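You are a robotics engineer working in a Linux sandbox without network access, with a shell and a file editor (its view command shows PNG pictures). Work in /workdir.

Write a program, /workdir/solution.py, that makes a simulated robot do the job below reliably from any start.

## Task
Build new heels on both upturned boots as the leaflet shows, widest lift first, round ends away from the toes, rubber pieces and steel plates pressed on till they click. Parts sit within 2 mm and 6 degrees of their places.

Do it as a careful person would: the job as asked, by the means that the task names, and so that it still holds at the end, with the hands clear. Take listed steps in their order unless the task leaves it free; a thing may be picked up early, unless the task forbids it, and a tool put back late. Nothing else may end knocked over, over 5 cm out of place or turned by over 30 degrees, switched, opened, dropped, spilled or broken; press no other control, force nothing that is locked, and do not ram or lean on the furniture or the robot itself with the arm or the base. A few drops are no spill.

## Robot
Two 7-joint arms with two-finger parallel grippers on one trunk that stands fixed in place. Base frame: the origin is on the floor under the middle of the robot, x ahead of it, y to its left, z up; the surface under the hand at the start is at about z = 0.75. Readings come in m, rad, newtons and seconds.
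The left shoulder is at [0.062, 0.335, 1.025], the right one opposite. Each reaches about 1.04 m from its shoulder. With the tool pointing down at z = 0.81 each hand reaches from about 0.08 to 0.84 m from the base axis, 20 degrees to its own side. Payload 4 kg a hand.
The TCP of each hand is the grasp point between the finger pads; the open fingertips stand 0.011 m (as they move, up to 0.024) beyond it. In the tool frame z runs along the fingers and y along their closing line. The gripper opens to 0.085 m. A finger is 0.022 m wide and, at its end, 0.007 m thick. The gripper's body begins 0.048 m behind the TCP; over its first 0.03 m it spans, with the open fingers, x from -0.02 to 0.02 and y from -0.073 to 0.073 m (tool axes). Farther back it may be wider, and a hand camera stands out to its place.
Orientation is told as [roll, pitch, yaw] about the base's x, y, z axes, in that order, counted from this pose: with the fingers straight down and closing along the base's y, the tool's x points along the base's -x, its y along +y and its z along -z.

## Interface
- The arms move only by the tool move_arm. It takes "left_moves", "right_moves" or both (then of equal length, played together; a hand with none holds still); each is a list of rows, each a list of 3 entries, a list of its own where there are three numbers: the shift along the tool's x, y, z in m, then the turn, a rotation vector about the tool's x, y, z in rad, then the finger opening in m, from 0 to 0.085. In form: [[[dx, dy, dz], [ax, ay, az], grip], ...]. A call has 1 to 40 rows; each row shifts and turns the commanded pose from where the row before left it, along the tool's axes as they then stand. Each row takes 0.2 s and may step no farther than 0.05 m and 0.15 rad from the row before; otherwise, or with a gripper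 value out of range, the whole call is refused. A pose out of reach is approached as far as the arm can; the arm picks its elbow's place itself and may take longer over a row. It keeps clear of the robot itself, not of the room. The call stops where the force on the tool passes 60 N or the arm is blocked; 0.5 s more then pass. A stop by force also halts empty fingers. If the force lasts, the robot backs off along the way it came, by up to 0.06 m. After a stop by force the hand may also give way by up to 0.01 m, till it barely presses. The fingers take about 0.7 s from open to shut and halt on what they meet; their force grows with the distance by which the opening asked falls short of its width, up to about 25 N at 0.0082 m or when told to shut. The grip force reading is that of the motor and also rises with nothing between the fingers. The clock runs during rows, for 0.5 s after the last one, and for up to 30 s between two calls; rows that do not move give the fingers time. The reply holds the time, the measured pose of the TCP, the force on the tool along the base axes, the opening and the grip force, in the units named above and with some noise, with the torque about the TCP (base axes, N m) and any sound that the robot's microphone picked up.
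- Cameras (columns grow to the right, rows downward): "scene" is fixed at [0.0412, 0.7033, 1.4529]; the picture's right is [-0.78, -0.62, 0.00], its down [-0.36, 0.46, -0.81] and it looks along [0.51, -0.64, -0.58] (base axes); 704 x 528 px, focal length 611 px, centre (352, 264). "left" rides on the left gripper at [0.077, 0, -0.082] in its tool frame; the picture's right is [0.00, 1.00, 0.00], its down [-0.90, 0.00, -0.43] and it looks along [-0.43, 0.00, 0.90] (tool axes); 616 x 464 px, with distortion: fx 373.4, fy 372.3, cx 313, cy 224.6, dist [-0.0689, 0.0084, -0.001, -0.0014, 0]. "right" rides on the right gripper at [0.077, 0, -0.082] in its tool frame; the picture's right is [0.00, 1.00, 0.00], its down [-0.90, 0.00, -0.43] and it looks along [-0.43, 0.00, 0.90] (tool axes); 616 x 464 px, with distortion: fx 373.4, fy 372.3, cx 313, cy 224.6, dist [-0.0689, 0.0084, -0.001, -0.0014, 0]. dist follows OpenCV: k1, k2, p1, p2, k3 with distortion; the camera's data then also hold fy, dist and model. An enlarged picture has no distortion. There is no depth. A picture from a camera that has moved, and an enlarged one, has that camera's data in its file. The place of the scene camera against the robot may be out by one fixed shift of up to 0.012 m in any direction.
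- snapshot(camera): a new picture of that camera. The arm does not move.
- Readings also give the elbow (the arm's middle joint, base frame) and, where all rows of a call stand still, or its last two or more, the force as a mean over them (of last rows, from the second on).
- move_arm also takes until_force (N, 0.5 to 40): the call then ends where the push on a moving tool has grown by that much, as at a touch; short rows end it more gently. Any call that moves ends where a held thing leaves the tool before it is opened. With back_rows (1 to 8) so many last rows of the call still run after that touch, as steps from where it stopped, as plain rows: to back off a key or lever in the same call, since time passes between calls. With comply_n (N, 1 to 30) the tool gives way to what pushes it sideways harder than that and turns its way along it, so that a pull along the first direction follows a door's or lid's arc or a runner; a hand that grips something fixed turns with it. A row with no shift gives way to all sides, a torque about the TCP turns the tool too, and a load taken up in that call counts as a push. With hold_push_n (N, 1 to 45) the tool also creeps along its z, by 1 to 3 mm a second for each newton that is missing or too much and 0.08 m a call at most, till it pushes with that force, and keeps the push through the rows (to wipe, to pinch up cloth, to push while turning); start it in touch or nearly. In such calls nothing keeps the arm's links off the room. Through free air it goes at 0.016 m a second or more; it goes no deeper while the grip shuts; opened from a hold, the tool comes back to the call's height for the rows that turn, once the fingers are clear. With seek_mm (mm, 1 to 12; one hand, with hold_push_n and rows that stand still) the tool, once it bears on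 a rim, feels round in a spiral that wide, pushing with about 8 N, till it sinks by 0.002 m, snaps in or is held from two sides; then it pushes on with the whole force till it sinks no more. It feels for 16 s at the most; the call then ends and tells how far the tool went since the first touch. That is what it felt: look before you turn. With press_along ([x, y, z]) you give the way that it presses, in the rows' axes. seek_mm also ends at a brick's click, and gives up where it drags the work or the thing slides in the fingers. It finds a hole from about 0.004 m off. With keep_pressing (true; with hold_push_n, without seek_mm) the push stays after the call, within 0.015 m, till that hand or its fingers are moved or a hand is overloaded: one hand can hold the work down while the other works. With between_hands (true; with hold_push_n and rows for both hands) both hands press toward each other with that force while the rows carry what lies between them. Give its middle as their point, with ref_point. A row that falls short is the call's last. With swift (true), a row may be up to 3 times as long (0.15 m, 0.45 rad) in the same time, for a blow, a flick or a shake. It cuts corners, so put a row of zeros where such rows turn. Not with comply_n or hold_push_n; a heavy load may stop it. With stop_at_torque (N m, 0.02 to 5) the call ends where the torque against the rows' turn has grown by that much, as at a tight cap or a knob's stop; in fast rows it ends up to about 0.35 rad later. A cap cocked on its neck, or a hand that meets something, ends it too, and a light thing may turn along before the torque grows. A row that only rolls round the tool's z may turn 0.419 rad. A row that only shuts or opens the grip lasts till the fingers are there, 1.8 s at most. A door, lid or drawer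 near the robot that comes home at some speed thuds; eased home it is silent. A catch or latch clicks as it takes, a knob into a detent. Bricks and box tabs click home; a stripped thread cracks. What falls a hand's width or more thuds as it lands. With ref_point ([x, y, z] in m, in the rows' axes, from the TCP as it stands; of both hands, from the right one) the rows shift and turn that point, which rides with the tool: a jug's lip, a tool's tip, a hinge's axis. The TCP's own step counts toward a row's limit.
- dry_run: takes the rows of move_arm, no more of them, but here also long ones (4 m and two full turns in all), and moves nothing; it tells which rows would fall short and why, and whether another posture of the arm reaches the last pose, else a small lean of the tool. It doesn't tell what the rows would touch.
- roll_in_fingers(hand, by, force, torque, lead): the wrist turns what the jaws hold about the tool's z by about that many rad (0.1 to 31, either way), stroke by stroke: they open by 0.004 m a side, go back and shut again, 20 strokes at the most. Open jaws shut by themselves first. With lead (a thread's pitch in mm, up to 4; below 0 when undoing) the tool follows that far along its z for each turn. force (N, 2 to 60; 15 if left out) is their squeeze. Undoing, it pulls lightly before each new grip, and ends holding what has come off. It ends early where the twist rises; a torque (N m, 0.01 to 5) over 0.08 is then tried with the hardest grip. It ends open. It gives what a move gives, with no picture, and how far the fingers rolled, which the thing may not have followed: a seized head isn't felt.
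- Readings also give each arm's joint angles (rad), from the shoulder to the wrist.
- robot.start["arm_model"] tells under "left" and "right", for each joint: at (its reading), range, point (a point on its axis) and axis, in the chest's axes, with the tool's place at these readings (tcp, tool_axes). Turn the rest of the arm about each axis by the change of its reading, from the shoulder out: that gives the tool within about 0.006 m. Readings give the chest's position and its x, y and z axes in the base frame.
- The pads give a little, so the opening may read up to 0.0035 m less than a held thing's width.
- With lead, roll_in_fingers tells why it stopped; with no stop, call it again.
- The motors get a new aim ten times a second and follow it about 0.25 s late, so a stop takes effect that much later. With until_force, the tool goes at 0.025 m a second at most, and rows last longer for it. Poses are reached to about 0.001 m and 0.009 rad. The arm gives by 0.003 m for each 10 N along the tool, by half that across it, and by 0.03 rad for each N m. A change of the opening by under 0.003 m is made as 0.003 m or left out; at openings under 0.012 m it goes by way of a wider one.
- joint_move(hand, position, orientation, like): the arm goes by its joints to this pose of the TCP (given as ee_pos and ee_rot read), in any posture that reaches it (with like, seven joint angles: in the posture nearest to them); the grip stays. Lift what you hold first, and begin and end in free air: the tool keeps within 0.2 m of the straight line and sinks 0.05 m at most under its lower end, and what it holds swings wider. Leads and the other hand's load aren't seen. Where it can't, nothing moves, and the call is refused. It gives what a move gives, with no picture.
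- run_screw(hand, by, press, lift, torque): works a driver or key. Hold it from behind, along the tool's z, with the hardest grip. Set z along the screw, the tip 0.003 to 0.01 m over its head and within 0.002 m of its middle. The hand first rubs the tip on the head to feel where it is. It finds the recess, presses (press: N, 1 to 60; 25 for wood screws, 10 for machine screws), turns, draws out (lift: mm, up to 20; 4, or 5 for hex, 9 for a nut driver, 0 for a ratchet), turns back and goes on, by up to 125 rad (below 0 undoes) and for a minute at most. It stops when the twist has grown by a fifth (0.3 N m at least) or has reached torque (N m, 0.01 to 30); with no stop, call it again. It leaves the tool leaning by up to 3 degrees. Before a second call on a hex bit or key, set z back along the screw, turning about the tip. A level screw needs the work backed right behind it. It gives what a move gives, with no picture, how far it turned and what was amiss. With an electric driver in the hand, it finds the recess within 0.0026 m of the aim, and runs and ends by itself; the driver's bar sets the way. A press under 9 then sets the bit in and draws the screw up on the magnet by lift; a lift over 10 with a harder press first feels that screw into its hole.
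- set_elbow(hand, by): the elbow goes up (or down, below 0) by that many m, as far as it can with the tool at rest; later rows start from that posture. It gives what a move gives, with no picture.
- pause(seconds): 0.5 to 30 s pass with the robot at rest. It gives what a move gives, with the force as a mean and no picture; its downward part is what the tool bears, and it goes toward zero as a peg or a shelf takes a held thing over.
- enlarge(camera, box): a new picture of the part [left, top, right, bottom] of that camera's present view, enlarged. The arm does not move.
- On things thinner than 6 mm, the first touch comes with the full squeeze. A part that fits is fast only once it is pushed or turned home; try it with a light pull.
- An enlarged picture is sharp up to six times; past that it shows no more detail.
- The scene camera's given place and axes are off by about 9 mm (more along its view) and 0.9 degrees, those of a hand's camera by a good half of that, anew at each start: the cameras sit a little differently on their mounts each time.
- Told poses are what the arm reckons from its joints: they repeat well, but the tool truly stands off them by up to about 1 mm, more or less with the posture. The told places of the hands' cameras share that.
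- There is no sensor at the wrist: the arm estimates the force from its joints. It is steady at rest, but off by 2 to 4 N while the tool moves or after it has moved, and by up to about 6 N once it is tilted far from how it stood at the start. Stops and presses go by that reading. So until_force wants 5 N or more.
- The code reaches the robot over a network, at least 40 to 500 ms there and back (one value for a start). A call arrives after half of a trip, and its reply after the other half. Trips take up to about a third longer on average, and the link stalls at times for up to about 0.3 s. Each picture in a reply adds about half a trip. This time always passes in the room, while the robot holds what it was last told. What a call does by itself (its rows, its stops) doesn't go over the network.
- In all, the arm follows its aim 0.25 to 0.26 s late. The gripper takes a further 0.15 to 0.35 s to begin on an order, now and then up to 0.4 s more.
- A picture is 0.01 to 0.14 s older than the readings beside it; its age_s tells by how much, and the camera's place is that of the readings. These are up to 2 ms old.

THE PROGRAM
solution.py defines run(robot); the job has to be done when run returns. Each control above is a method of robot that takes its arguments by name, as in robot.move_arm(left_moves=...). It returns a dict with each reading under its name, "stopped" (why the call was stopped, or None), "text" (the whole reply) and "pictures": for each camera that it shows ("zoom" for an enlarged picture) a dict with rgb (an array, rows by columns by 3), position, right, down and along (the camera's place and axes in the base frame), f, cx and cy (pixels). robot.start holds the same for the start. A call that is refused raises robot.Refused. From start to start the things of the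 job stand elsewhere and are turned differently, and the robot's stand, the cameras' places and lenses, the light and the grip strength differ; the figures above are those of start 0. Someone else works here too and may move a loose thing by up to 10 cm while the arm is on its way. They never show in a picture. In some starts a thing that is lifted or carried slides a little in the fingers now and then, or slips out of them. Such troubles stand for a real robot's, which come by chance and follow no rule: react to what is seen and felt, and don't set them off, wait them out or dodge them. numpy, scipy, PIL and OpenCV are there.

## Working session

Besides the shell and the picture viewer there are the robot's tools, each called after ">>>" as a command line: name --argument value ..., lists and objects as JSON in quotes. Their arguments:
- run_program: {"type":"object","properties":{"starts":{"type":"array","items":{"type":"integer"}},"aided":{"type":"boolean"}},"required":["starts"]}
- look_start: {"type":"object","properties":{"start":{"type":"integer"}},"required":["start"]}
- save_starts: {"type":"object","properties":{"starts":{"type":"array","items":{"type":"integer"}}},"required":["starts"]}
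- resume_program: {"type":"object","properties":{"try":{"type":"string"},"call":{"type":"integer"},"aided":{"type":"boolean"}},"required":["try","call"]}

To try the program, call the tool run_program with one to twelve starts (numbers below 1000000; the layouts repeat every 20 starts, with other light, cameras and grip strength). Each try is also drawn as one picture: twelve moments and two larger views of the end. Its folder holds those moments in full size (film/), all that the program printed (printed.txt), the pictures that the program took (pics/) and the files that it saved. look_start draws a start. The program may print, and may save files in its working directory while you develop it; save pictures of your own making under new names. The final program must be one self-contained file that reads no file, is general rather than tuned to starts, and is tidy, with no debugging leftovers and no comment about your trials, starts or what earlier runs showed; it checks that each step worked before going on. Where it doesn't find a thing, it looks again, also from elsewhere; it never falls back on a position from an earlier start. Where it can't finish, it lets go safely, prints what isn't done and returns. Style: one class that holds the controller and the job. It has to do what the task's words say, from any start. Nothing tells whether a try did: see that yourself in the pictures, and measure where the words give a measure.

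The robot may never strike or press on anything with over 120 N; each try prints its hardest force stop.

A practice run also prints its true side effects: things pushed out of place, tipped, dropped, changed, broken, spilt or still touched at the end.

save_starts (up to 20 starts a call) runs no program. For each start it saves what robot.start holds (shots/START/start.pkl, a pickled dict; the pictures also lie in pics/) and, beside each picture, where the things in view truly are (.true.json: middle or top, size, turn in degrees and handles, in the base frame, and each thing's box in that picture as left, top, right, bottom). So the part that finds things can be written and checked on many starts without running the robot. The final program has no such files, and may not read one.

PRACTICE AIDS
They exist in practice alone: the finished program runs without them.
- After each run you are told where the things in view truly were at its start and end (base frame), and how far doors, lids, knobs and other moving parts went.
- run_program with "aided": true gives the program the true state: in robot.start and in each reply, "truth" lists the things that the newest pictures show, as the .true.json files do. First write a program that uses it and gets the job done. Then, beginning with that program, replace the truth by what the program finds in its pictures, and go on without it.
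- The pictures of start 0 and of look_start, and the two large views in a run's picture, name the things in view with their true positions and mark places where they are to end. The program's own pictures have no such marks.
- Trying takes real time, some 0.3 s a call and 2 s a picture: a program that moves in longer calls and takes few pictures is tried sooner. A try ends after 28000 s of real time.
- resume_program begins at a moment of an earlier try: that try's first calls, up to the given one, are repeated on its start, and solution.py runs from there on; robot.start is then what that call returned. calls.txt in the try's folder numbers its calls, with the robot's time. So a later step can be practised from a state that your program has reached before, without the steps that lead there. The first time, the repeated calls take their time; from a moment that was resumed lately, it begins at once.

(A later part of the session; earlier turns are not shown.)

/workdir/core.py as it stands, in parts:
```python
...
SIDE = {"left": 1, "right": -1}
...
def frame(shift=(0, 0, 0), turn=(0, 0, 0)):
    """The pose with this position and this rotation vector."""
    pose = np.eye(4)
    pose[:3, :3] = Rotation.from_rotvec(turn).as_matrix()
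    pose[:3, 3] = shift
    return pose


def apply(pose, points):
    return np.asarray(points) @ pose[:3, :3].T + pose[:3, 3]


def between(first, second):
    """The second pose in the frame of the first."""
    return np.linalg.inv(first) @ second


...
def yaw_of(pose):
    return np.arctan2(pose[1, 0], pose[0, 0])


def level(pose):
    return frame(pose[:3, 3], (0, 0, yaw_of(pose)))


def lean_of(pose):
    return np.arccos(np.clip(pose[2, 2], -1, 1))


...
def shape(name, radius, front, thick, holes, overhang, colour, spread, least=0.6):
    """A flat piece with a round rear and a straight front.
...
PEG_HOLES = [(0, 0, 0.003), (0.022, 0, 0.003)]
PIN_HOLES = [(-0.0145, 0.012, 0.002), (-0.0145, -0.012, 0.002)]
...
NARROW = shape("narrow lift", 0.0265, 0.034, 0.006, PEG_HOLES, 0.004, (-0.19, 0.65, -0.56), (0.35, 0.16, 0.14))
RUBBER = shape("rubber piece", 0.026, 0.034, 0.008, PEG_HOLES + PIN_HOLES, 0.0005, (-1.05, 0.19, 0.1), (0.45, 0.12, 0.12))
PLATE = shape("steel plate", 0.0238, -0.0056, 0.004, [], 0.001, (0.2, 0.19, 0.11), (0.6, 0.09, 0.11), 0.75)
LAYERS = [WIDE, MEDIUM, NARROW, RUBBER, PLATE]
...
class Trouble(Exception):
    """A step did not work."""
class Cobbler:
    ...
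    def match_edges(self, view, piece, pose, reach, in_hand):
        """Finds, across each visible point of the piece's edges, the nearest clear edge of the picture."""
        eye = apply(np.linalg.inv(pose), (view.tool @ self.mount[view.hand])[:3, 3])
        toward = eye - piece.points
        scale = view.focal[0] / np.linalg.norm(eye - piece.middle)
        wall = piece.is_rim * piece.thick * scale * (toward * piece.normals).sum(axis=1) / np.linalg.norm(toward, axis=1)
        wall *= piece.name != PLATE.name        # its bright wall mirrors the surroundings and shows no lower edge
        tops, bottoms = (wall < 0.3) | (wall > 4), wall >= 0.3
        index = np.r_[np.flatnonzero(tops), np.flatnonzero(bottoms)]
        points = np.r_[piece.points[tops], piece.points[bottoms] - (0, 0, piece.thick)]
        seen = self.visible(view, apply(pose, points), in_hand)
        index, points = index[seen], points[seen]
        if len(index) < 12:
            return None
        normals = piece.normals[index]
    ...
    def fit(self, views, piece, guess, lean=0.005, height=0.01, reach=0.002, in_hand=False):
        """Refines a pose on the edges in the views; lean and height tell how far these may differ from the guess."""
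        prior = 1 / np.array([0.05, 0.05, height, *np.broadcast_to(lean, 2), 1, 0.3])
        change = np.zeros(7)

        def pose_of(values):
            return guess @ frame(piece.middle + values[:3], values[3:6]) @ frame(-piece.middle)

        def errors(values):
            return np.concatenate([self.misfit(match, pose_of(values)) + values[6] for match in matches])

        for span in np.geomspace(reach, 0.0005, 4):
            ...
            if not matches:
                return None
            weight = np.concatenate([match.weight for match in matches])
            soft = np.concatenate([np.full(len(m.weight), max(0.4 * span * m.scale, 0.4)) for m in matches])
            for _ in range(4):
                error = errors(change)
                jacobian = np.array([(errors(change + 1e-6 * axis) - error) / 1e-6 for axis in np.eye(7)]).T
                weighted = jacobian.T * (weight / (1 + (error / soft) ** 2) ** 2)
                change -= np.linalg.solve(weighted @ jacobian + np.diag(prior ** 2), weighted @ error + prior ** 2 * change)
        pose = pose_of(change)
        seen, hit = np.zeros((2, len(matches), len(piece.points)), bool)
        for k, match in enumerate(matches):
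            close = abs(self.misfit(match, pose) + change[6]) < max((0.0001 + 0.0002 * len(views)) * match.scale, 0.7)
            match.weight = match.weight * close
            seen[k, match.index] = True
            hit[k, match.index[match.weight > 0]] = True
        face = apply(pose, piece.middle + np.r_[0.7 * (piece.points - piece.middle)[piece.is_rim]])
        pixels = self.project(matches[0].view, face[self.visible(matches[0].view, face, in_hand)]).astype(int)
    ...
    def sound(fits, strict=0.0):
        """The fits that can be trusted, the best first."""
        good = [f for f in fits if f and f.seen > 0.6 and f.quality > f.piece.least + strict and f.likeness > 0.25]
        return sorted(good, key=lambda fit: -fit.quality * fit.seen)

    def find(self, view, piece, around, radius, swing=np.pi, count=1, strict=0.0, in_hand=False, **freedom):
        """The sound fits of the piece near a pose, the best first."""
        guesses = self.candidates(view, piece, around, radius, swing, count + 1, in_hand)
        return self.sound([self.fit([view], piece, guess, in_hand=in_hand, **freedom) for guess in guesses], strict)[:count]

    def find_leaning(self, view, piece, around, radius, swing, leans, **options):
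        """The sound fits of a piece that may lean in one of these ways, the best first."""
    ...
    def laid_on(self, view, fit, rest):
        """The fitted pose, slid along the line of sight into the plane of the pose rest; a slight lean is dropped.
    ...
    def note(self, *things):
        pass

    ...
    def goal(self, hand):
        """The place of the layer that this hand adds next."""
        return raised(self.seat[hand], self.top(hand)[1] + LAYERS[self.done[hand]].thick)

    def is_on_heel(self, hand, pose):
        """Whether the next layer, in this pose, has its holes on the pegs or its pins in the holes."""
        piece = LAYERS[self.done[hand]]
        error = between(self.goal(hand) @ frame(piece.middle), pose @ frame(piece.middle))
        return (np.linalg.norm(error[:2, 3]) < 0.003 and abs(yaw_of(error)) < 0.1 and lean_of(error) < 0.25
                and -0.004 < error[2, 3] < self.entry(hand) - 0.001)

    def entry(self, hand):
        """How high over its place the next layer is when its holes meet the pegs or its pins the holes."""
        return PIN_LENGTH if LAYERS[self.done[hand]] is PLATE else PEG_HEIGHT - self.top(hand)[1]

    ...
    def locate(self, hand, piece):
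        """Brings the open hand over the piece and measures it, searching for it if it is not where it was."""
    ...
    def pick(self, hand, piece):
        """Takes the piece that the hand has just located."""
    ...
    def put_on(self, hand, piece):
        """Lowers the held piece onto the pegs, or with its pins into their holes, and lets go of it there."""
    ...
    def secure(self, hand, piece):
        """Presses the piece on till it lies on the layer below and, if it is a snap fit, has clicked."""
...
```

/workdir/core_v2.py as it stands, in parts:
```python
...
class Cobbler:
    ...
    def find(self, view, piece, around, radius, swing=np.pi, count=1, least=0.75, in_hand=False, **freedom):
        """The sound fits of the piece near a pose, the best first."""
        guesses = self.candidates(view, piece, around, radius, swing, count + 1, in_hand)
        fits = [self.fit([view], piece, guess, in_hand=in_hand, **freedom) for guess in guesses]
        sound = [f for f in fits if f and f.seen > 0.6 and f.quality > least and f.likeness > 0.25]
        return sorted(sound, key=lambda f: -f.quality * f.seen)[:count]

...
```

```bash
cd /workdir && sed -n 520,1020p core.py; cat devtail.py; cat mk.sh
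```

```text
        One picture tells little of the distance, least of all for the small, bright plate.
        """
        middle = fit.piece.middle
        eye = between(rest, view.tool @ self.mount[view.hand])[:3, 3]
        local = between(rest, fit.pose)
        ray = apply(local, middle) - eye
        turn = turn_of(local if lean_of(local) > 0.12 else level(local))
        return rest @ frame(eye - ray * eye[2] / ray[2], turn) @ frame(-middle)

    def scan(self, view, piece, top, **options):
        """The fits of the piece anywhere in the picture, with its top face at about this height."""
        camera = view.tool @ self.mount[view.hand]
        drop = camera[2, 3] - top
        middle = camera[:3, 3] - camera[:3, 2] * drop / camera[2, 2]
        return self.find(view, piece, frame(middle - piece.middle), 0.8 * drop, count=3, height=0.008, **options)

    def note(self, *things):
        pass

    # Finding the work

    def survey(self):
        """Finds two of each part and gives each hand those on its side."""
        found = {piece.name: [] for piece in LAYERS}

        def take_in(view):
            for piece in LAYERS:
                known = found[piece.name]
                if len(known) < 2:
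                    for fit in self.scan(view, piece, MAT_LEVEL + BLOCK_HEIGHT + piece.thick, strict=0.12):
                        if all(np.linalg.norm(between(pose, fit.pose)[:2, 3]) > 0.12 for pose in known):
                            known.append(level(fit.pose))

        def missing():
            return [name for name, known in found.items() if len(known) < 2]

        for hand in SIDE:
            take_in(self.view(hand, self.robot.start["pictures"][hand]))
        for (y, x), hand in product(product((0.2, 0.35, 0.08), (0.45, 0.55, 0.35)), SIDE):
            if missing():
                self.travel(hand, frame((x, SIDE[hand] * y, BENCH + 0.4)) @ TOOL_DOWN)
                take_in(self.look(hand))
        if missing():
            raise Trouble("not found twice: " + ", ".join(missing()))
        for name, known in found.items():
            for hand, pose in zip(SIDE, sorted(known[:2], key=lambda pose: -pose[1, 3])):
                self.home[hand, name] = pose

    def calibrate(self, hand):
        """Finds how the camera really sits on the hand, from views of the lying parts from several sides."""
        pieces = LAYERS[:4]
        middle = np.mean([apply(self.home[hand, p.name], p.middle) for p in pieces], axis=0)
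        sightings, views = [], []

        def unpack(values):
            mount = self.mount[hand] @ frame(values[:3], values[3:6])
            return mount, [self.home[hand, p.name] @ frame(v[:3], (0, 0, v[3]))
                           for p, v in zip(pieces, values[6:].reshape(-1, 4))]

        def errors(values):
            mount, poses = unpack(values)
            return [self.misfit(match, poses[k], mount) * np.sqrt(match.weight) for k, match in sightings]

        def enough():
            return len({id(match.view) for _, match in sightings}) >= 5 and len(sightings) >= 10

        values = np.zeros(6 + 4 * len(pieces))
        for yaw, tilt, distance in [(0, 0.4, 0.31), (0.25, -0.2, 0.34), (0.5, 0.2, 0.31), (1, -0.2, 0.34), (1, 0.35, 0.31),
                                    (0.75, 0.1, 0.33), (0.5, -0.2, 0.35), (0.2, 0.2, 0.33)]:
            self.travel(hand, self.viewpoint(hand, middle, distance, SIDE[hand] * yaw * np.pi, tilt))
            views.append(self.look(hand))
            for k, piece in enumerate(pieces):
                for fit in self.find(views[-1], piece, self.home[hand, piece.name], 0.035, 0.35, strict=0.15, lean=0.02):
                    sightings.append((k, fit.matches[0]))
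            while enough():
                values = least_squares(lambda v: np.concatenate(errors(v) + [10 * v]), values,
                                       loss="soft_l1", f_scale=0.5, x_scale=0.001).x
                spread = [np.sqrt(np.mean(error ** 2)) for error in errors(values)]
                if max(spread) < 0.7:
                    break
                sightings.pop(int(np.argmax(spread)))
            if enough():
                break
        else:
            raise Trouble(f"the {hand} camera could not be calibrated")
        self.note("calibrated", hand, values[:6] * 1000, len(sightings), max(spread))
        self.mount[hand], poses = unpack(values)
        self.calibrated.add(hand)
        for piece, pose in zip(pieces, poses):
            self.home[hand, piece.name] = pose
        plate = self.home[hand, PLATE.name]
        plate = raised(plate, self.block_level(hand) + PLATE.thick - plate[2, 3])
        fits = [(fit.quality, self.laid_on(view, fit, plate)) for view in views for fit in self.find(view, PLATE, plate, 0.035, 0.35)]
        self.home[hand, PLATE.name] = max(fits, key=lambda pair: pair[0])[1] if fits else plate
        self.place.update({key: pose for key, pose in self.home.items() if key[0] == hand})
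        self.note("homes", *[self.home[hand, p.name] for p in LAYERS])

    def block_level(self, hand):
        """The height of the blocks that the parts lie on, as this hand's camera sees it."""
        return np.median([self.home[hand, piece.name][2, 3] - piece.thick for piece in LAYERS[:4]])

    def top(self, hand):
        """The uppermost finished layer of a heel and its height over the seat."""
        layers = LAYERS[:self.done[hand]]
        return (layers or [SEAT])[-1], sum(layer.thick for layer in layers)

    def find_boots(self, hand):
        """Finds the two heels, side by side, from above; they stand between the two sets of parts."""
        middle = np.mean([self.home[side, name][:3, 3] for side in SIDE for name in SNAP_FITS], axis=0)
        for x, y, tilt in [(0, 0, 0.1), (-0.08, 0, 0.4), (0.06, 0, 0.2), (0, 0.1, 0.2), (0, -0.1, 0.2), (-0.15, 0, 0.2)]:
            self.travel(hand, self.viewpoint(hand, (middle[0] + x, middle[1] + y, SEAT_LEVEL), 0.25, np.pi, tilt))
            view = self.look(hand)
            seats = [[raised(level(fit.pose), -height) for fit in self.scan(view, piece, SEAT_LEVEL + height)]
                     for piece, height in map(self.top, SIDE)]
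            self.note("boots", *seats[0])
            for left, right in product(*seats):
                gap = between(left, right)
                if abs(yaw_of(gap)) < 0.2 and abs(gap[0, 3]) < 0.03 and -0.2 < gap[1, 3] < -0.08 and left[1, 3] > right[1, 3]:
                    self.seat = {"left": left, "right": right}
                    return
        raise Trouble("the boots were not found")

    def goal(self, hand):
        """The place of the layer that this hand adds next."""
        return raised(self.seat[hand], self.top(hand)[1] + LAYERS[self.done[hand]].thick)

    def is_on_heel(self, hand, pose):
        """Whether the next layer, in this pose, has its holes on the pegs or its pins in the holes."""
        piece = LAYERS[self.done[hand]]
        error = between(self.goal(hand) @ frame(piece.middle), pose @ frame(piece.middle))
        return (np.linalg.norm(error[:2, 3]) < 0.003 and abs(yaw_of(error)) < 0.1 and lean_of(error) < 0.25
                and -0.004 < error[2, 3] < self.entry(hand) - 0.001)

    def entry(self, hand):
        """How high over its place the next layer is when its holes meet the pegs or its pins the holes."""
        return PIN_LENGTH if LAYERS[self.done[hand]] is PLATE else PEG_HEIGHT - self.top(hand)[1]

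    def measure(self, hand, piece, guess):
        """Looks at a lying piece from close by, from two places if it is off its block; gives its pose or None."""
        target, width = self.grasp(hand, piece, guess)
        self.grip[hand] = min(width + 0.02, OPEN)
        hover = target @ frame((0, 0, -0.06))
        self.travel(hand, hover)
        views = [self.look(hand)]
        fits = self.find(views[0], piece, level(guess), 0.03, 0.35, strict=-0.1)
        self.note("measured", hand, *fits)
        if fits and fits[0].quality > 0.8 and self.is_on_block(hand, piece, fits[0].pose):
            return self.laid_on(views[0], fits[0], self.home[hand, piece.name])
        asides = [hover @ frame(shift) for shift in [(-0.045, 0, 0), (0, 0.05, 0), (0, -0.05, 0), (-0.07, 0, -0.2)]]
        self.travel(hand, max(asides, key=lambda pose: min(self.clearance(hand, piece, pose, self.grip[hand]), 0.005)))
        views.append(self.look(hand))
        starts = [guess] + [fit.pose for fit in fits]
        fits = self.sound([self.fit(views, piece, level(pose), reach=0.003) for pose in starts], -0.05)
        self.note("joint", hand, *fits)
        quality = fits[0].quality if fits else 0
        if quality < 0.85:
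            leans = [size * np.array([np.cos(a), np.sin(a), 0]) for size in (0.25, 0.55) for a in np.arange(8) * np.pi / 4]
            rough = self.find_leaning(views[0], piece, level(guess), 0.03, 0.35, leans, strict=-0.1, lean=0.15, reach=0.003)
            leaning = self.sound([self.fit(views, piece, fit.pose, lean=0.15, reach=0.003) for fit in rough[:4]], -0.05)
            self.note("leaning", hand, *leaning)
            if leaning and leaning[0].quality > quality + 0.08:
                fits = leaning
        return fits[0].pose if fits else None

    def is_on_block(self, hand, piece, pose):
        offset = between(self.home[hand, piece.name], pose)[:3, 3]
        return np.linalg.norm(offset[:2]) < 0.012 and abs(offset[2]) < 0.006 and lean_of(pose) < 0.08

    def search(self, hand, piece, near):
        """Looks for a lost piece from above, ever farther from this point, and yields where it may be."""
        other = next(side for side in SIDE if side != hand)
        index = [layer.name for layer in LAYERS].index(piece.name)
        twin = self.seat[other] if self.done[other] > index else self.place[other, piece.name]
        grid = [apply(self.seat[hand], (x, SIDE[hand] * y, 0)) for x in (-0.2, -0.05, 0.12) for y in (-0.03, 0.12, 0.28)]
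        for x, y, _ in [near] + sorted(grid, key=lambda point: np.linalg.norm((point - near)[:2])):
            try:
                self.travel(hand, self.viewpoint(hand, (x, y, MAT_LEVEL), 0.36, np.pi, 0.35))
            except Trouble:
                continue
            view = self.look(hand)
            levels = [MAT_LEVEL + 0.004 + piece.thick]
            if any(np.linalg.norm(seat[:2, 3] - (x, y)) < 0.16 for seat in self.seat.values()):
                levels += [self.seat[hand][2, 3] + piece.thick, self.seat[hand][2, 3] + PEG_HEIGHT + piece.thick]
            fits = [fit for top in levels for fit in self.scan(view, piece, top, strict=-0.12, lean=0.2, reach=0.004)]
            self.note("search", hand, *fits)
            for fit in sorted(fits, key=lambda fit: -fit.quality * fit.likeness):
                ahead, aside, _ = between(self.seat[hand], fit.pose)[:3, 3]
                on_bench = -0.19 < ahead < 0.25 and -0.2 < SIDE[hand] * aside < 0.36
                if on_bench and np.linalg.norm(between(twin, fit.pose)[:2, 3]) > 0.025:
                    yield fit.pose

    def locate(self, hand, piece):
        """Brings the open hand over the piece and measures it, searching for it if it is not where it was."""
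        last = self.place[hand, piece.name]
        for guess in chain([] if hand in self.lost else [last], self.search(hand, piece, apply(last, piece.middle))):
            pose = self.measure(hand, piece, guess)
            if pose is not None:
                self.note("located", between(self.goal(hand), pose))
                self.place[hand, piece.name] = pose
                self.lost.discard(hand)
                return pose
        raise Trouble(f"the {hand} {piece.name} is nowhere to be seen")

    # Handling

    def hold(self, hand, piece, overhang, way=0):
        """One of four ways to take a piece by its edges, the one for fitting first: the tool in its frame, and the span."""
        outward = np.pi + SIDE[hand] * np.pi / 2
        middle = (piece.box[1, 0] if piece is PLATE else 0.011, 0, 0)
        across = [(middle, piece.size[1], yaw) for yaw in (np.pi, 0)]
        along = [(piece.middle, piece.size[0], yaw) for yaw in (outward, -outward)]
        point, width, yaw = (along + across if piece is PLATE else across + along)[way]
        height = self.tip(width) + self.extra[hand] - piece.thick - overhang
        return frame(np.add(point, (0, 0, height)), (0, 0, yaw)) @ TOOL_DOWN, width

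    def grasp(self, hand, piece, pose):
        """The tool pose that takes the lying piece and keeps off all else, and the span that it grips."""
        overhang = piece.overhang if self.is_on_block(hand, piece, pose) else -0.0005
        options = []
        for lean, way in product((0, 0.3, -0.3, 0.6, -0.6), np.roll(range(4), -self.misses)):
            tool, width = self.hold(hand, piece, overhang, way)
            tool = pose @ tool
            upright = np.arctan2(-tool[2, 0], -tool[2, 2])
            tool = turned(tool, (0, 0, self.tip(width)), (0, upright + lean, 0)) @ frame((0, 0, -0.006 * abs(lean)))
            if abs(self.wrist_after(hand, tool)[0]) < 2.95:
                room = min(self.clearance(hand, piece, tool, width + 0.02), 0.001)
                options.append((room - 0.05 * max(abs(tool[2, 1]) - 0.2, 0), -len(options), tool, width))
        return max(options, key=lambda option: option[:2])[2:]

    def pick(self, hand, piece):
        """Takes the piece that the hand has just located."""
        pose = self.place[hand, piece.name]
        target, width = self.grasp(hand, piece, pose)
        self.grip[hand] = min(width + 0.02, OPEN)
        self.misses += 1
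        if np.linalg.norm(between(target, self.tool(hand))[:2, 3]) > 0.035:
            self.travel(hand, target @ frame((0, 0, -0.06)))
        self.go(hand, target @ frame((0, 0, -0.03)), rest=0)
        if self.move(hand, target, step=0.01, until_force=15):
            short = -between(target, self.tool(hand))[2, 3]
            if short > 0.003:
                raise Trouble(f"something is in the way of the fingers at the {hand} {piece.name}")
            target = target @ frame((0, 0, -max(short, 0) - 0.002))
        self.settle(hand, target, [(0, 0, self.tip(width))], 0.001)
        view = self.look(hand)
        fits = self.find(view, piece, pose, 0.01, 0.1, strict=-0.1)
        seen = self.laid_on(view, fits[0], pose) if fits else None
        self.note("before grip", *fits, fits and between(pose, seen))
        if seen is None or np.linalg.norm(between(pose, seen)[:3, 3]) > 0.005:
            raise Trouble(f"the {hand} {piece.name} is no longer between the fingers")
        self.set_grip(hand, 0)
        self.note("gripped", self.width(hand), between(self.tool(hand) @ TOOL_DOWN, seen))
        if not -0.006 < self.width(hand) - width < 0.003:
            raise Trouble(f"the fingers did not close well on the {hand} {piece.name}")
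        self.held[hand] = piece, between(self.tool(hand), seen)
        self.misses, self.clicked = 0, False
        self.go(hand, self.tool(hand) @ frame((0, 0, -0.03)), step=0.02)
        self.check_held(hand, self.look(hand))

    def check_held(self, hand, view):
        """Measures how the piece now lies in the fingers and tells how far it has slid; it may also have swung."""
        piece, pose = self.held[hand]
        closing = pose[1, :3]
        fits = self.find_leaning(view, as_held(piece, view.width), view.tool @ pose, 0.012, 0.1,
                                 [swing * closing for swing in (0, 0.15, -0.15, 0.3, -0.3, 0.5, -0.5)],
                                 strict=-0.05, in_hand=True, lean=0.04 + 0.16 * abs(closing[:2]), reach=0.003)
        if not fits or view.width < 0.008:
            raise Trouble(f"the {hand} {piece.name} is not seen in the fingers")
        seen = self.laid_on(view, fits[0], view.tool @ pose) if piece is PLATE else fits[0].pose
        self.held[hand] = piece, between(view.tool, seen)
        self.note("held", hand, fits[0], between(TOOL_DOWN, self.held[hand][1]), self.overhang(hand))
        return np.linalg.norm(apply(seen, piece.middle) - apply(view.tool @ pose, piece.middle))

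    def overhang(self, hand):
        """How far the fingertips stand out beyond the underside of the held piece."""
        piece, pose = self.held[hand]
        half, reach = self.width(hand) / 2, self.tip(self.width(hand)) + self.extra[hand]
        corners = [(x, y, reach) for x in (-0.011, 0.011) for y in (-half, half)]
        return -piece.thick - apply(np.linalg.inv(pose), corners)[:, 2].min()

    def check_hold_fits(self, hand):
        piece, pose = self.held[hand]
        error = pose @ self.hold(hand, piece, piece.overhang)[0]
        if np.linalg.norm(turn_of(error)) > 0.3 or self.overhang(hand) > min(self.entry(hand) - 0.0018, 0.008):
            raise Trouble(f"the {hand} {piece.name} lies badly in the fingers")

    def release(self, hand):
        """Opens the fingers and draws them back."""
        self.set_grip(hand, self.width(hand) + 0.014)
        self.held.pop(hand, None)
        self.move(hand, self.tool(hand) @ frame((0, 0, -0.05)), step=0.025)

    def put_back(self, hand):
        """Sets the held piece level on its block."""
        piece = self.held[hand][0]

        def room(place):
            tool = self.carrying(hand, place, 0)
            return (min(self.clearance(hand, piece, tool, self.width(hand) + 0.014), 0.001)
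                    - (abs(self.wrist_after(hand, tool)[0]) > 2.95))

        yaws = (0, np.pi) if piece is PLATE else (0, 0.8, -0.8, 1.6, -1.6, np.pi)
        place = max((turned(self.home[hand, piece.name], piece.middle, (0, 0, yaw)) for yaw in yaws), key=room)
        self.travel(hand, self.carrying(hand, place, 0.02))
        with suppress(Trouble):
            self.check_held(hand, self.look(hand))
        self.settle(hand, self.carrying(hand, place, 0.012), [apply(self.held[hand][1], piece.middle)], 0.001)
        self.move(hand, self.carrying(hand, place, -0.01), step=0.003, rest=0, until_force=8)
        self.note("put back", between(place, self.tool(hand) @ self.held[hand][1]))
        self.place[hand, piece.name] = place
        self.release(hand)

    def free_hand(self, hand):
        """Leaves the hand empty and in free air; what it still holds goes back on its block."""
        while hand in self.held:
            self.call("pause", seconds=1.0)
            piece, pose = self.held[hand]
            if self.width(hand) < 0.008:
                self.place[hand, piece.name] = self.tool(hand) @ pose
                self.lost.add(hand)
                del self.held[hand]
            else:
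                self.put_back(hand)
        self.set_grip(hand, max(self.width(hand) + 0.014, 0.04))
        self.rise(hand, 0.04)

    # Building

    def check_heel(self, hand, view):
        """Measures the top of the heel in a view from above and tells whether it was found."""
        below, height = self.top(hand)
        fits = self.find(view, below, raised(self.seat[hand], height), 0.012, 0.1, strict=-0.1,
                         height=0.01 if below is SEAT else 0.001)
        if fits:
            self.note("below", hand, fits[0], between(self.seat[hand], fits[0].pose))
            seen = raised(level(fits[0].pose), -height)
            if below is SEAT:
                self.seat[hand] = seen
            elif below is RUBBER or np.linalg.norm(between(self.seat[hand], seen)[:2, 3]) > 0.002:
                self.seat[hand] = raised(seen, self.seat[hand][2, 3] - seen[2, 3])
        return bool(fits)

    def carrying(self, hand, place, height):
        """The tool pose that has the held piece this high over a place."""
        return raised(place, height) @ np.linalg.inv(self.held[hand][1])

    def feel_pins(self, hand):
        """Sets the plate's pins down beside their holes, to feel how high it sits in the fingers."""
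        piece, pose = self.held[hand]
        beside = self.carrying(hand, self.goal(hand) @ frame((0.005, 0, 0)), PIN_LENGTH)
        self.go(hand, raised(beside, 0.005))
        if not self.move(hand, raised(beside, -0.011), step=0.002, rest=0, until_force=10):
            raise Trouble(f"the {hand} {piece.name} meets no heel")
        ray = apply(pose, piece.middle) - self.mount[hand][:3, 3]
        self.note("felt", self.tool(hand)[2, 3] - beside[2, 3], self.state[hand + "_contact_force"])
        self.held[hand] = piece, frame(ray / ray[2] * (self.tool(hand)[2, 3] - beside[2, 3])) @ pose
        self.rise(hand, 0.005)

    def aim(self, hand, piece):
        """Brings the piece, as it now lies in the fingers, just over the pegs or the holes."""
        height = self.entry(hand) + 0.005
        for look in range(4):
            self.go(hand, self.carrying(hand, self.goal(hand), height), step=0.02)
            slid = self.check_held(hand, self.look(hand))
            self.check_hold_fits(hand)
            if piece is not PLATE or (look and slid < 0.0008):
                break
            self.feel_pins(hand)
        holes = [(x, y, -piece.thick) for x, y, _ in (PIN_HOLES if piece is PLATE else PEG_HOLES)]
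        self.settle(hand, self.carrying(hand, self.goal(hand), height), apply(self.held[hand][1], holes), 0.0005)
        self.note("aimed", between(self.goal(hand), self.tool(hand) @ self.held[hand][1]))

    def has_entered(self, hand, piece):
        """Whether the lowered piece has sunk onto the pegs or into the holes."""
        height = self.tool(hand)[2, 3] - self.carrying(hand, self.goal(hand), 0)[2, 3]
        if self.width(hand) < 0.008:
            raise Trouble(f"the {hand} {piece.name} slipped out of the fingers")
        if height < -0.004:
            raise Trouble(f"the {hand} {piece.name} meets no heel")
        return self.clicked or height < (self.entry(hand) + max(self.overhang(hand), 0.0015)) / 2

    def put_on(self, hand, piece):
        """Lowers the held piece onto the pegs, or with its pins into their holes, and lets go of it there."""
        self.check_hold_fits(hand)
        for _ in range(3):
            self.travel(hand, self.carrying(hand, self.goal(hand), self.entry(hand) + 0.03) @ frame((-0.05, 0, 0)))
            view = self.look(hand)
            self.check_held(hand, view)
            if self.check_heel(hand, view):
                break
            self.find_boots(hand)
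        else:
            raise Trouble(f"the {hand} heel is not seen")
        self.go(hand, self.carrying(hand, self.goal(hand), self.entry(hand) + 0.02), rest=0)
        for _ in range(3):
            self.aim(hand, piece)
            self.move(hand, self.carrying(hand, self.goal(hand), -0.007), step=0.002, rest=0, until_force=10)
            self.note("lowered", between(self.goal(hand), self.tool(hand) @ self.held[hand][1]), self.state[hand + "_contact_force"], self.clicked)
            if not self.has_entered(hand, piece):
                self.send(hand, [np.eye(4)] * 3, hold_push_n=30 if piece.name in SNAP_FITS else 12, seek_mm=4)
                self.note("sought", between(self.goal(hand), self.tool(hand) @ self.held[hand][1]), self.state["stopped"], self.clicked)
            if self.has_entered(hand, piece):
                self.place[hand, piece.name] = self.goal(hand)
                self.release(hand)
                return
            self.rise(hand, 0.005)
        raise Trouble(f"the {hand} {piece.name} does not go on")

    def press(self, hand, piece, force):
        """Pushes the piece down with the fingertips, which straddle the pegs; tells how high over its place it lies."""
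        width = 0.0 if piece is PLATE else 0.02
        self.grip[hand] = width
        tool = self.hold(hand, piece, 0)[0]
        tool[2, 3] = self.tip(width) + self.extra[hand]
        target = self.goal(hand) @ tool
        self.travel(hand, raised(target, self.entry(hand) + 0.015))
        self.set_grip(hand, width)
        self.go(hand, raised(target, self.entry(hand) + 0.003))
        self.move(hand, raised(target, -0.02), step=0.003, rest=0, until_force=force)
        self.call("pause", seconds=0.5)
        self.note("pressed", between(target, self.tool(hand)), self.state[hand + "_contact_force"], self.width(hand), self.clicked)
        gap = self.tool(hand)[2, 3] - target[2, 3]
        self.rise(hand, self.entry(hand) + 0.015)
        return gap

    def secure(self, hand, piece):
        """Presses the piece on till it lies on the layer below and, if it is a snap fit, has clicked."""
        snaps = piece.name in SNAP_FITS
        for force in (32, 40, 45) if snaps else (20, 32):
            gap = self.press(hand, piece, force)
            if abs(gap) < 0.003 and (self.clicked or not snaps):
                self.extra[hand] += gap / 2
                return
        raise Trouble(f"the {hand} {piece.name} does not go home")

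    def add_layer(self, hand, piece):
        """Fits one piece; after each mishap it finds the piece anew and goes on from how it lies."""
        self.misses, self.clicked, troubled = 0, False, False
        for _ in range(12):
            try:
                if troubled:
                    self.free_hand(hand)
                    troubled = False
                if self.is_on_heel(hand, self.locate(hand, piece)):
                    self.secure(hand, piece)
                    self.done[hand] += 1
                    return
                self.pick(hand, piece)
                self.put_on(hand, piece)
            except (Trouble, self.robot.Refused) as trouble:
                print(f"Trying again: {trouble}.")
                self.note("TROUBLE", trouble)
                troubled = True
        raise Trouble(f"the {hand} {piece.name} could not be fitted")

    def build(self):
        for count, piece in enumerate(LAYERS):
            for hand in SIDE:
                if self.done[hand] == count:
                    self.add_layer(hand, piece)
                    self.park(hand)

    def run(self):
        try:
            self.survey()
            for hand in SIDE:
                self.park(hand)
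            for hand in SIDE:
                self.calibrate(hand)
                self.park(hand)
            self.find_boots("left")
            self.build()
            print("Both heels are built.")
        except (Trouble, self.robot.Refused) as trouble:
            print(f"Stopped: {trouble}.")
            self.give_up()

    def give_up(self):
        """Lets go safely and tells what is not done."""
        for hand in SIDE:
            for step in (self.free_hand, self.park):
                try:
                    step(hand)
                except (Trouble, self.robot.Refused) as trouble:
                    print(f"While clearing the hands: {trouble}.")
            if self.done[hand] < len(LAYERS):
                print(f"Not done on the {hand} boot:", ", ".join(piece.name for piece in LAYERS[self.done[hand]:]))


def run(robot):
    Cobbler(robot).run()


import pickle as _pk
def _fmt(t):
    if isinstance(t, SimpleNamespace) and hasattr(t, 'quality'):
        return '%s q%.2f s%.2f c%.2f %s' % (t.piece.name, t.quality, t.seen, t.likeness, _fmt(t.pose))
    if isinstance(t, np.ndarray) and t.shape == (4, 4):
        return '<%.1f %.1f %.1f | %.1f %.1f %.1f>' % (*(t[:3, 3] * 1000), *np.degrees(Rotation.from_matrix(t[:3, :3]).as_euler('xyz')))
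    if isinstance(t, (np.ndarray, list)) and len(t) and not isinstance(t[0], str):
        return '[' + ' '.join('%.2f' % x for x in np.ravel(t)) + ']'
    if isinstance(t, float): return '%.4f' % t
    return str(t)[:300]
class _Log:
    def __init__(s, robot):
        s._r = robot; s.start = robot.start; s.Refused = robot.Refused; s.n = 0
        s.f = open('log.pkl', 'wb'); _pk.dump(('start', {}, dict(robot.start)), s.f)
    def __getattr__(s, k):
        def call(**a):
            r = getattr(s._r, k)(**a); s.n += 1
            _pk.dump((k, a, dict(r)), s.f); s.f.flush()
            return r
        return call
class Dev(Cobbler):
    def note(self, *things):
        print('#%d' % self.robot.n, *[_fmt(t) for t in things], file=_out, flush=True)
    def locate(self, hand, piece, *a, **k):
        self.checkpoint()
        return super().locate(hand, piece, *a, **k)
    def checkpoint(self):
        _pk.dump({k: v for k, v in vars(self).items() if k not in ('robot', 'state')}, open('ck%d.pkl' % self.robot.n, 'wb'))
        self.note('checkpoint')
RESUME = None
def run(robot):
    global _out
    _out = open('notes.txt', 'w')
    if RESUME:
        import glob
        folder = '/workdir/runs/' + RESUME[0]
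        start = _pk.load(open(folder + '/log.pkl', 'rb'))[2]
        now = robot.start
        robot.start = start
        log = _Log(robot); log.n = RESUME[1]
        c = Dev(log)
        vars(c).update(_pk.load(open(folder + '/ck%d.pkl' % RESUME[1], 'rb')))
        c.state = log.pause(seconds=0.5)
        return c.build()
    Dev(_Log(robot)).run()
#!/bin/bash
cd /workdir; cat core.py devtail.py $1 > solution.py; python3 -m py_compile solution.py
```

```bash
cd /workdir && cp core.py core_v3.py && python3 - <<'EOF'
s=open('core.py').read()
def rep(a,b):
    global s
    assert s.count(a)==1,(s.count(a),a)
    s=s.replace(a,b)
rep('''        """Whether the next layer, in this pose, has its holes on the pegs or its pins in the holes."""
        piece = LAYERS[self.done[hand]]
        error = between(self.goal(hand) @ frame(piece.middle), pose @ frame(piece.middle))
        return (np.linalg.norm(error[:2, 3]) < 0.003 and abs(yaw_of(error)) < 0.1 and lean_of(error) < 0.25
                and -0.004 < error[2, 3] < self.entry(hand) - 0.001)
''','''        """Whether the next layer, in this pose, seems to have its holes on the pegs or its pins in the holes."""
        piece = LAYERS[self.done[hand]]
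        error = between(self.goal(hand) @ frame(piece.middle), pose @ frame(piece.middle))
        slack = 0.002 if piece is PLATE else 0.0
        return (np.linalg.norm(error[:2, 3]) < 0.003 + slack and abs(yaw_of(error)) < 0.1 and lean_of(error) < 0.25
                and -0.004 < error[2, 3] < self.entry(hand) - 0.001 + slack)
''')
rep("min(self.entry(hand) - 0.0018, 0.008)","min(self.entry(hand) - 0.0018, 0.012)")
rep('''        """Presses the piece on till it lies on the layer below and, if it is a snap fit, has clicked."""''',
    '''        """Presses the piece on; tells whether it then lies on the layer below and, if a snap fit, has clicked."""''')
rep('''                self.extra[hand] += gap / 2
                return
        raise Trouble(f"the {hand} {piece.name} does not go home")
''','''                self.extra[hand] += gap / 2
                return True
        return False
''')
rep('''        self.misses, self.clicked, troubled = 0, False, False
''','''        self.misses, self.clicked = 0, False
        troubled = jammed = False
''')
rep('''                if self.is_on_heel(hand, self.locate(hand, piece)):
                    self.secure(hand, piece)
                    self.done[hand] += 1
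                    return
                self.pick(hand, piece)
                self.put_on(hand, piece)
''','''                pose = self.locate(hand, piece)
                if jammed or not (self.clicked or self.is_on_heel(hand, pose)):
                    jammed = False
                    self.pick(hand, piece)
                    self.put_on(hand, piece)
                elif self.secure(hand, piece):
                    self.done[hand] += 1
                    return
                else:
                    jammed = True
''')
open('core.py','w').write(s)
EOF
cat > final.py <<'EOF'
import re
s=open('/workdir/core.py').read()
s=s.replace('''    def note(self, *things):
        pass

''','')
s=''.join(l for l in s.splitlines(True) if not l.strip().startswith('self.note('))
assert 'note' not in s
open('/workdir/solution.py','w').write(s)
compile(s,'solution.py','exec')
for i,l in enumerate(s.splitlines(),1):
    if len(l)>120: print(i,len(l),l.strip()[:60])
print(len(s.splitlines()),'lines')
EOF
python3 final.py
```

```text
120 122 RUBBER = shape("rubber piece", 0.026, 0.034, 0.008, PEG_HOLE
426 121 wall = piece.is_rim * piece.thick * scale * (toward * piece.
481 124 change -= np.linalg.solve(weighted @ jacobian + np.diag(prio
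504 124 return self.sound([self.fit([view], piece, guess, in_hand=in
582 123 for yaw, tilt, distance in [(0, 0.4, 0.31), (0.25, -0.2, 0.3
587 121 for fit in self.find(views[-1], piece, self.home[hand, piece
606 134 fits = [(fit.quality, self.laid_on(view, fit, plate)) for vi
622 121 for x, y, tilt in [(0, 0, 0.1), (-0.08, 0, 0.4), (0.06, 0, 0
629 126 if abs(yaw_of(gap)) < 0.2 and abs(gap[0, 3]) < 0.03 and -0.2
667 123 leans = [size * np.array([np.cos(a), np.sin(a), 0]) for size
668 124 rough = self.find_leaning(views[0], piece, level(guess), 0.0
683 121 grid = [apply(self.seat[hand], (x, SIDE[hand] * y, 0)) for x
714 124 """One of four ways to take a piece by its edges, the one fo
992 lines
```

```bash
cd /workdir && python3 - <<'EOF'
s=open('core.py').read()
def rep(a,b):
    global s
    assert s.count(a)==1,(s.count(a),a)
    s=s.replace(a,b)
rep('''RUBBER = shape("rubber piece", 0.026, 0.034, 0.008, PEG_HOLES + PIN_HOLES, 0.0005, (-1.05, 0.19, 0.1), (0.45, 0.12, 0.12))''',
    '''RUBBER = shape("rubber piece", 0.026, 0.034, 0.008, PEG_HOLES + PIN_HOLES, 0.0005,
               (-1.05, 0.19, 0.1), (0.45, 0.12, 0.12))''')
rep('''        wall = piece.is_rim * piece.thick * scale * (toward * piece.normals).sum(axis=1) / np.linalg.norm(toward, axis=1)
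''','''        facing = (toward * piece.normals).sum(axis=1) / np.linalg.norm(toward, axis=1)
        wall = piece.is_rim * piece.thick * scale * facing
''')
rep('''                change -= np.linalg.solve(weighted @ jacobian + np.diag(prior ** 2), weighted @ error + prior ** 2 * change)
''','''                change -= np.linalg.solve(weighted @ jacobian + np.diag(prior), weighted @ error + prior * change)
''')
rep('''        prior = 1 / np.array([0.05, 0.05, height, *np.broadcast_to(lean, 2), 1, 0.3])
''','''        prior = 1 / np.array([0.05, 0.05, height, *np.broadcast_to(lean, 2), 1, 0.3]) ** 2
''')
rep('''        return self.sound([self.fit([view], piece, guess, in_hand=in_hand, **freedom) for guess in guesses], strict)[:count]
''','''        fits = [self.fit([view], piece, guess, in_hand=in_hand, **freedom) for guess in guesses]
        return self.sound(fits, strict)[:count]
''')
rep('''        for yaw, tilt, distance in [(0, 0.4, 0.31), (0.25, -0.2, 0.34), (0.5, 0.2, 0.31), (1, -0.2, 0.34), (1, 0.35, 0.31),
                                    (0.75, 0.1, 0.33), (0.5, -0.2, 0.35), (0.2, 0.2, 0.33)]:
''','''        for yaw, tilt, distance in [(0, 0.4, 0.31), (0.25, -0.2, 0.34), (0.5, 0.2, 0.31), (1, -0.2, 0.34),
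                                    (1, 0.35, 0.31), (0.75, 0.1, 0.33), (0.5, -0.2, 0.35), (0.2, 0.2, 0.33)]:
''')
rep('''                for fit in self.find(views[-1], piece, self.home[hand, piece.name], 0.035, 0.35, strict=0.15, lean=0.02):
                    sightings.append((k, fit.matches[0]))
''','''                fits = self.find(views[-1], piece, self.home[hand, piece.name], 0.035, 0.35, strict=0.15, lean=0.02)
                sightings += [(k, fit.matches[0]) for fit in fits]
''')
rep('''        fits = [(fit.quality, self.laid_on(view, fit, plate)) for view in views for fit in self.find(view, PLATE, plate, 0.035, 0.35)]
''','''        fits = [(fit.quality, self.laid_on(view, fit, plate))
                for view in views for fit in self.find(view, PLATE, plate, 0.035, 0.35)]
''')
rep('''        for x, y, tilt in [(0, 0, 0.1), (-0.08, 0, 0.4), (0.06, 0, 0.2), (0, 0.1, 0.2), (0, -0.1, 0.2), (-0.15, 0, 0.2)]:
''','''        for x, y, tilt in [(0, 0, 0.1), (-0.08, 0, 0.4), (0.06, 0, 0.2),
                           (0, 0.1, 0.2), (0, -0.1, 0.2), (-0.15, 0, 0.2)]:
''')
rep('''                if abs(yaw_of(gap)) < 0.2 and abs(gap[0, 3]) < 0.03 and -0.2 < gap[1, 3] < -0.08 and left[1, 3] > right[1, 3]:
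''','''                abreast = abs(yaw_of(gap)) < 0.2 and abs(gap[0, 3]) < 0.03 and -0.2 < gap[1, 3] < -0.08
                if abreast and left[1, 3] > right[1, 3]:
''')
rep('''            leans = [size * np.array([np.cos(a), np.sin(a), 0]) for size in (0.25, 0.55) for a in np.arange(8) * np.pi / 4]
            rough = self.find_leaning(views[0], piece, level(guess), 0.03, 0.35, leans, strict=-0.1, lean=0.15, reach=0.003)
            leaning = self.sound([self.fit(views, piece, fit.pose, lean=0.15, reach=0.003) for fit in rough[:4]], -0.05)
''','''            leans = [size * np.array([np.cos(angle), np.sin(angle), 0])
                     for size, angle in product((0.25, 0.55), np.arange(8) * np.pi / 4)]
            freedom = {"lean": 0.15, "reach": 0.003}
            rough = self.find_leaning(views[0], piece, level(guess), 0.03, 0.35, leans, strict=-0.1, **freedom)
            leaning = self.sound([self.fit(views, piece, fit.pose, **freedom) for fit in rough[:4]], -0.05)
''')
rep('''        grid = [apply(self.seat[hand], (x, SIDE[hand] * y, 0)) for x in (-0.2, -0.05, 0.12) for y in (-0.03, 0.12, 0.28)]
''','''        grid = [apply(self.seat[hand], (x, SIDE[hand] * y, 0))
                for x, y in product((-0.2, -0.05, 0.12), (-0.03, 0.12, 0.28))]
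''')
rep('''"""One of four ways to take a piece by its edges, the one for fitting first: the tool in its frame, and the span."""''',
    '''"""The tool in a piece's frame, and the span, for one of four ways to take it; the first is for fitting."""''')
open('core.py','w').write(s)
EOF
grep -n "prior" core.py; python3 final.py; cp solution.py final_v1.py
```

```text
466:        prior = 1 / np.array([0.05, 0.05, height, *np.broadcast_to(lean, 2), 1, 0.3]) ** 2
485:                change -= np.linalg.solve(weighted @ jacobian + np.diag(prior), weighted @ error + prior * change)
1001 lines
```

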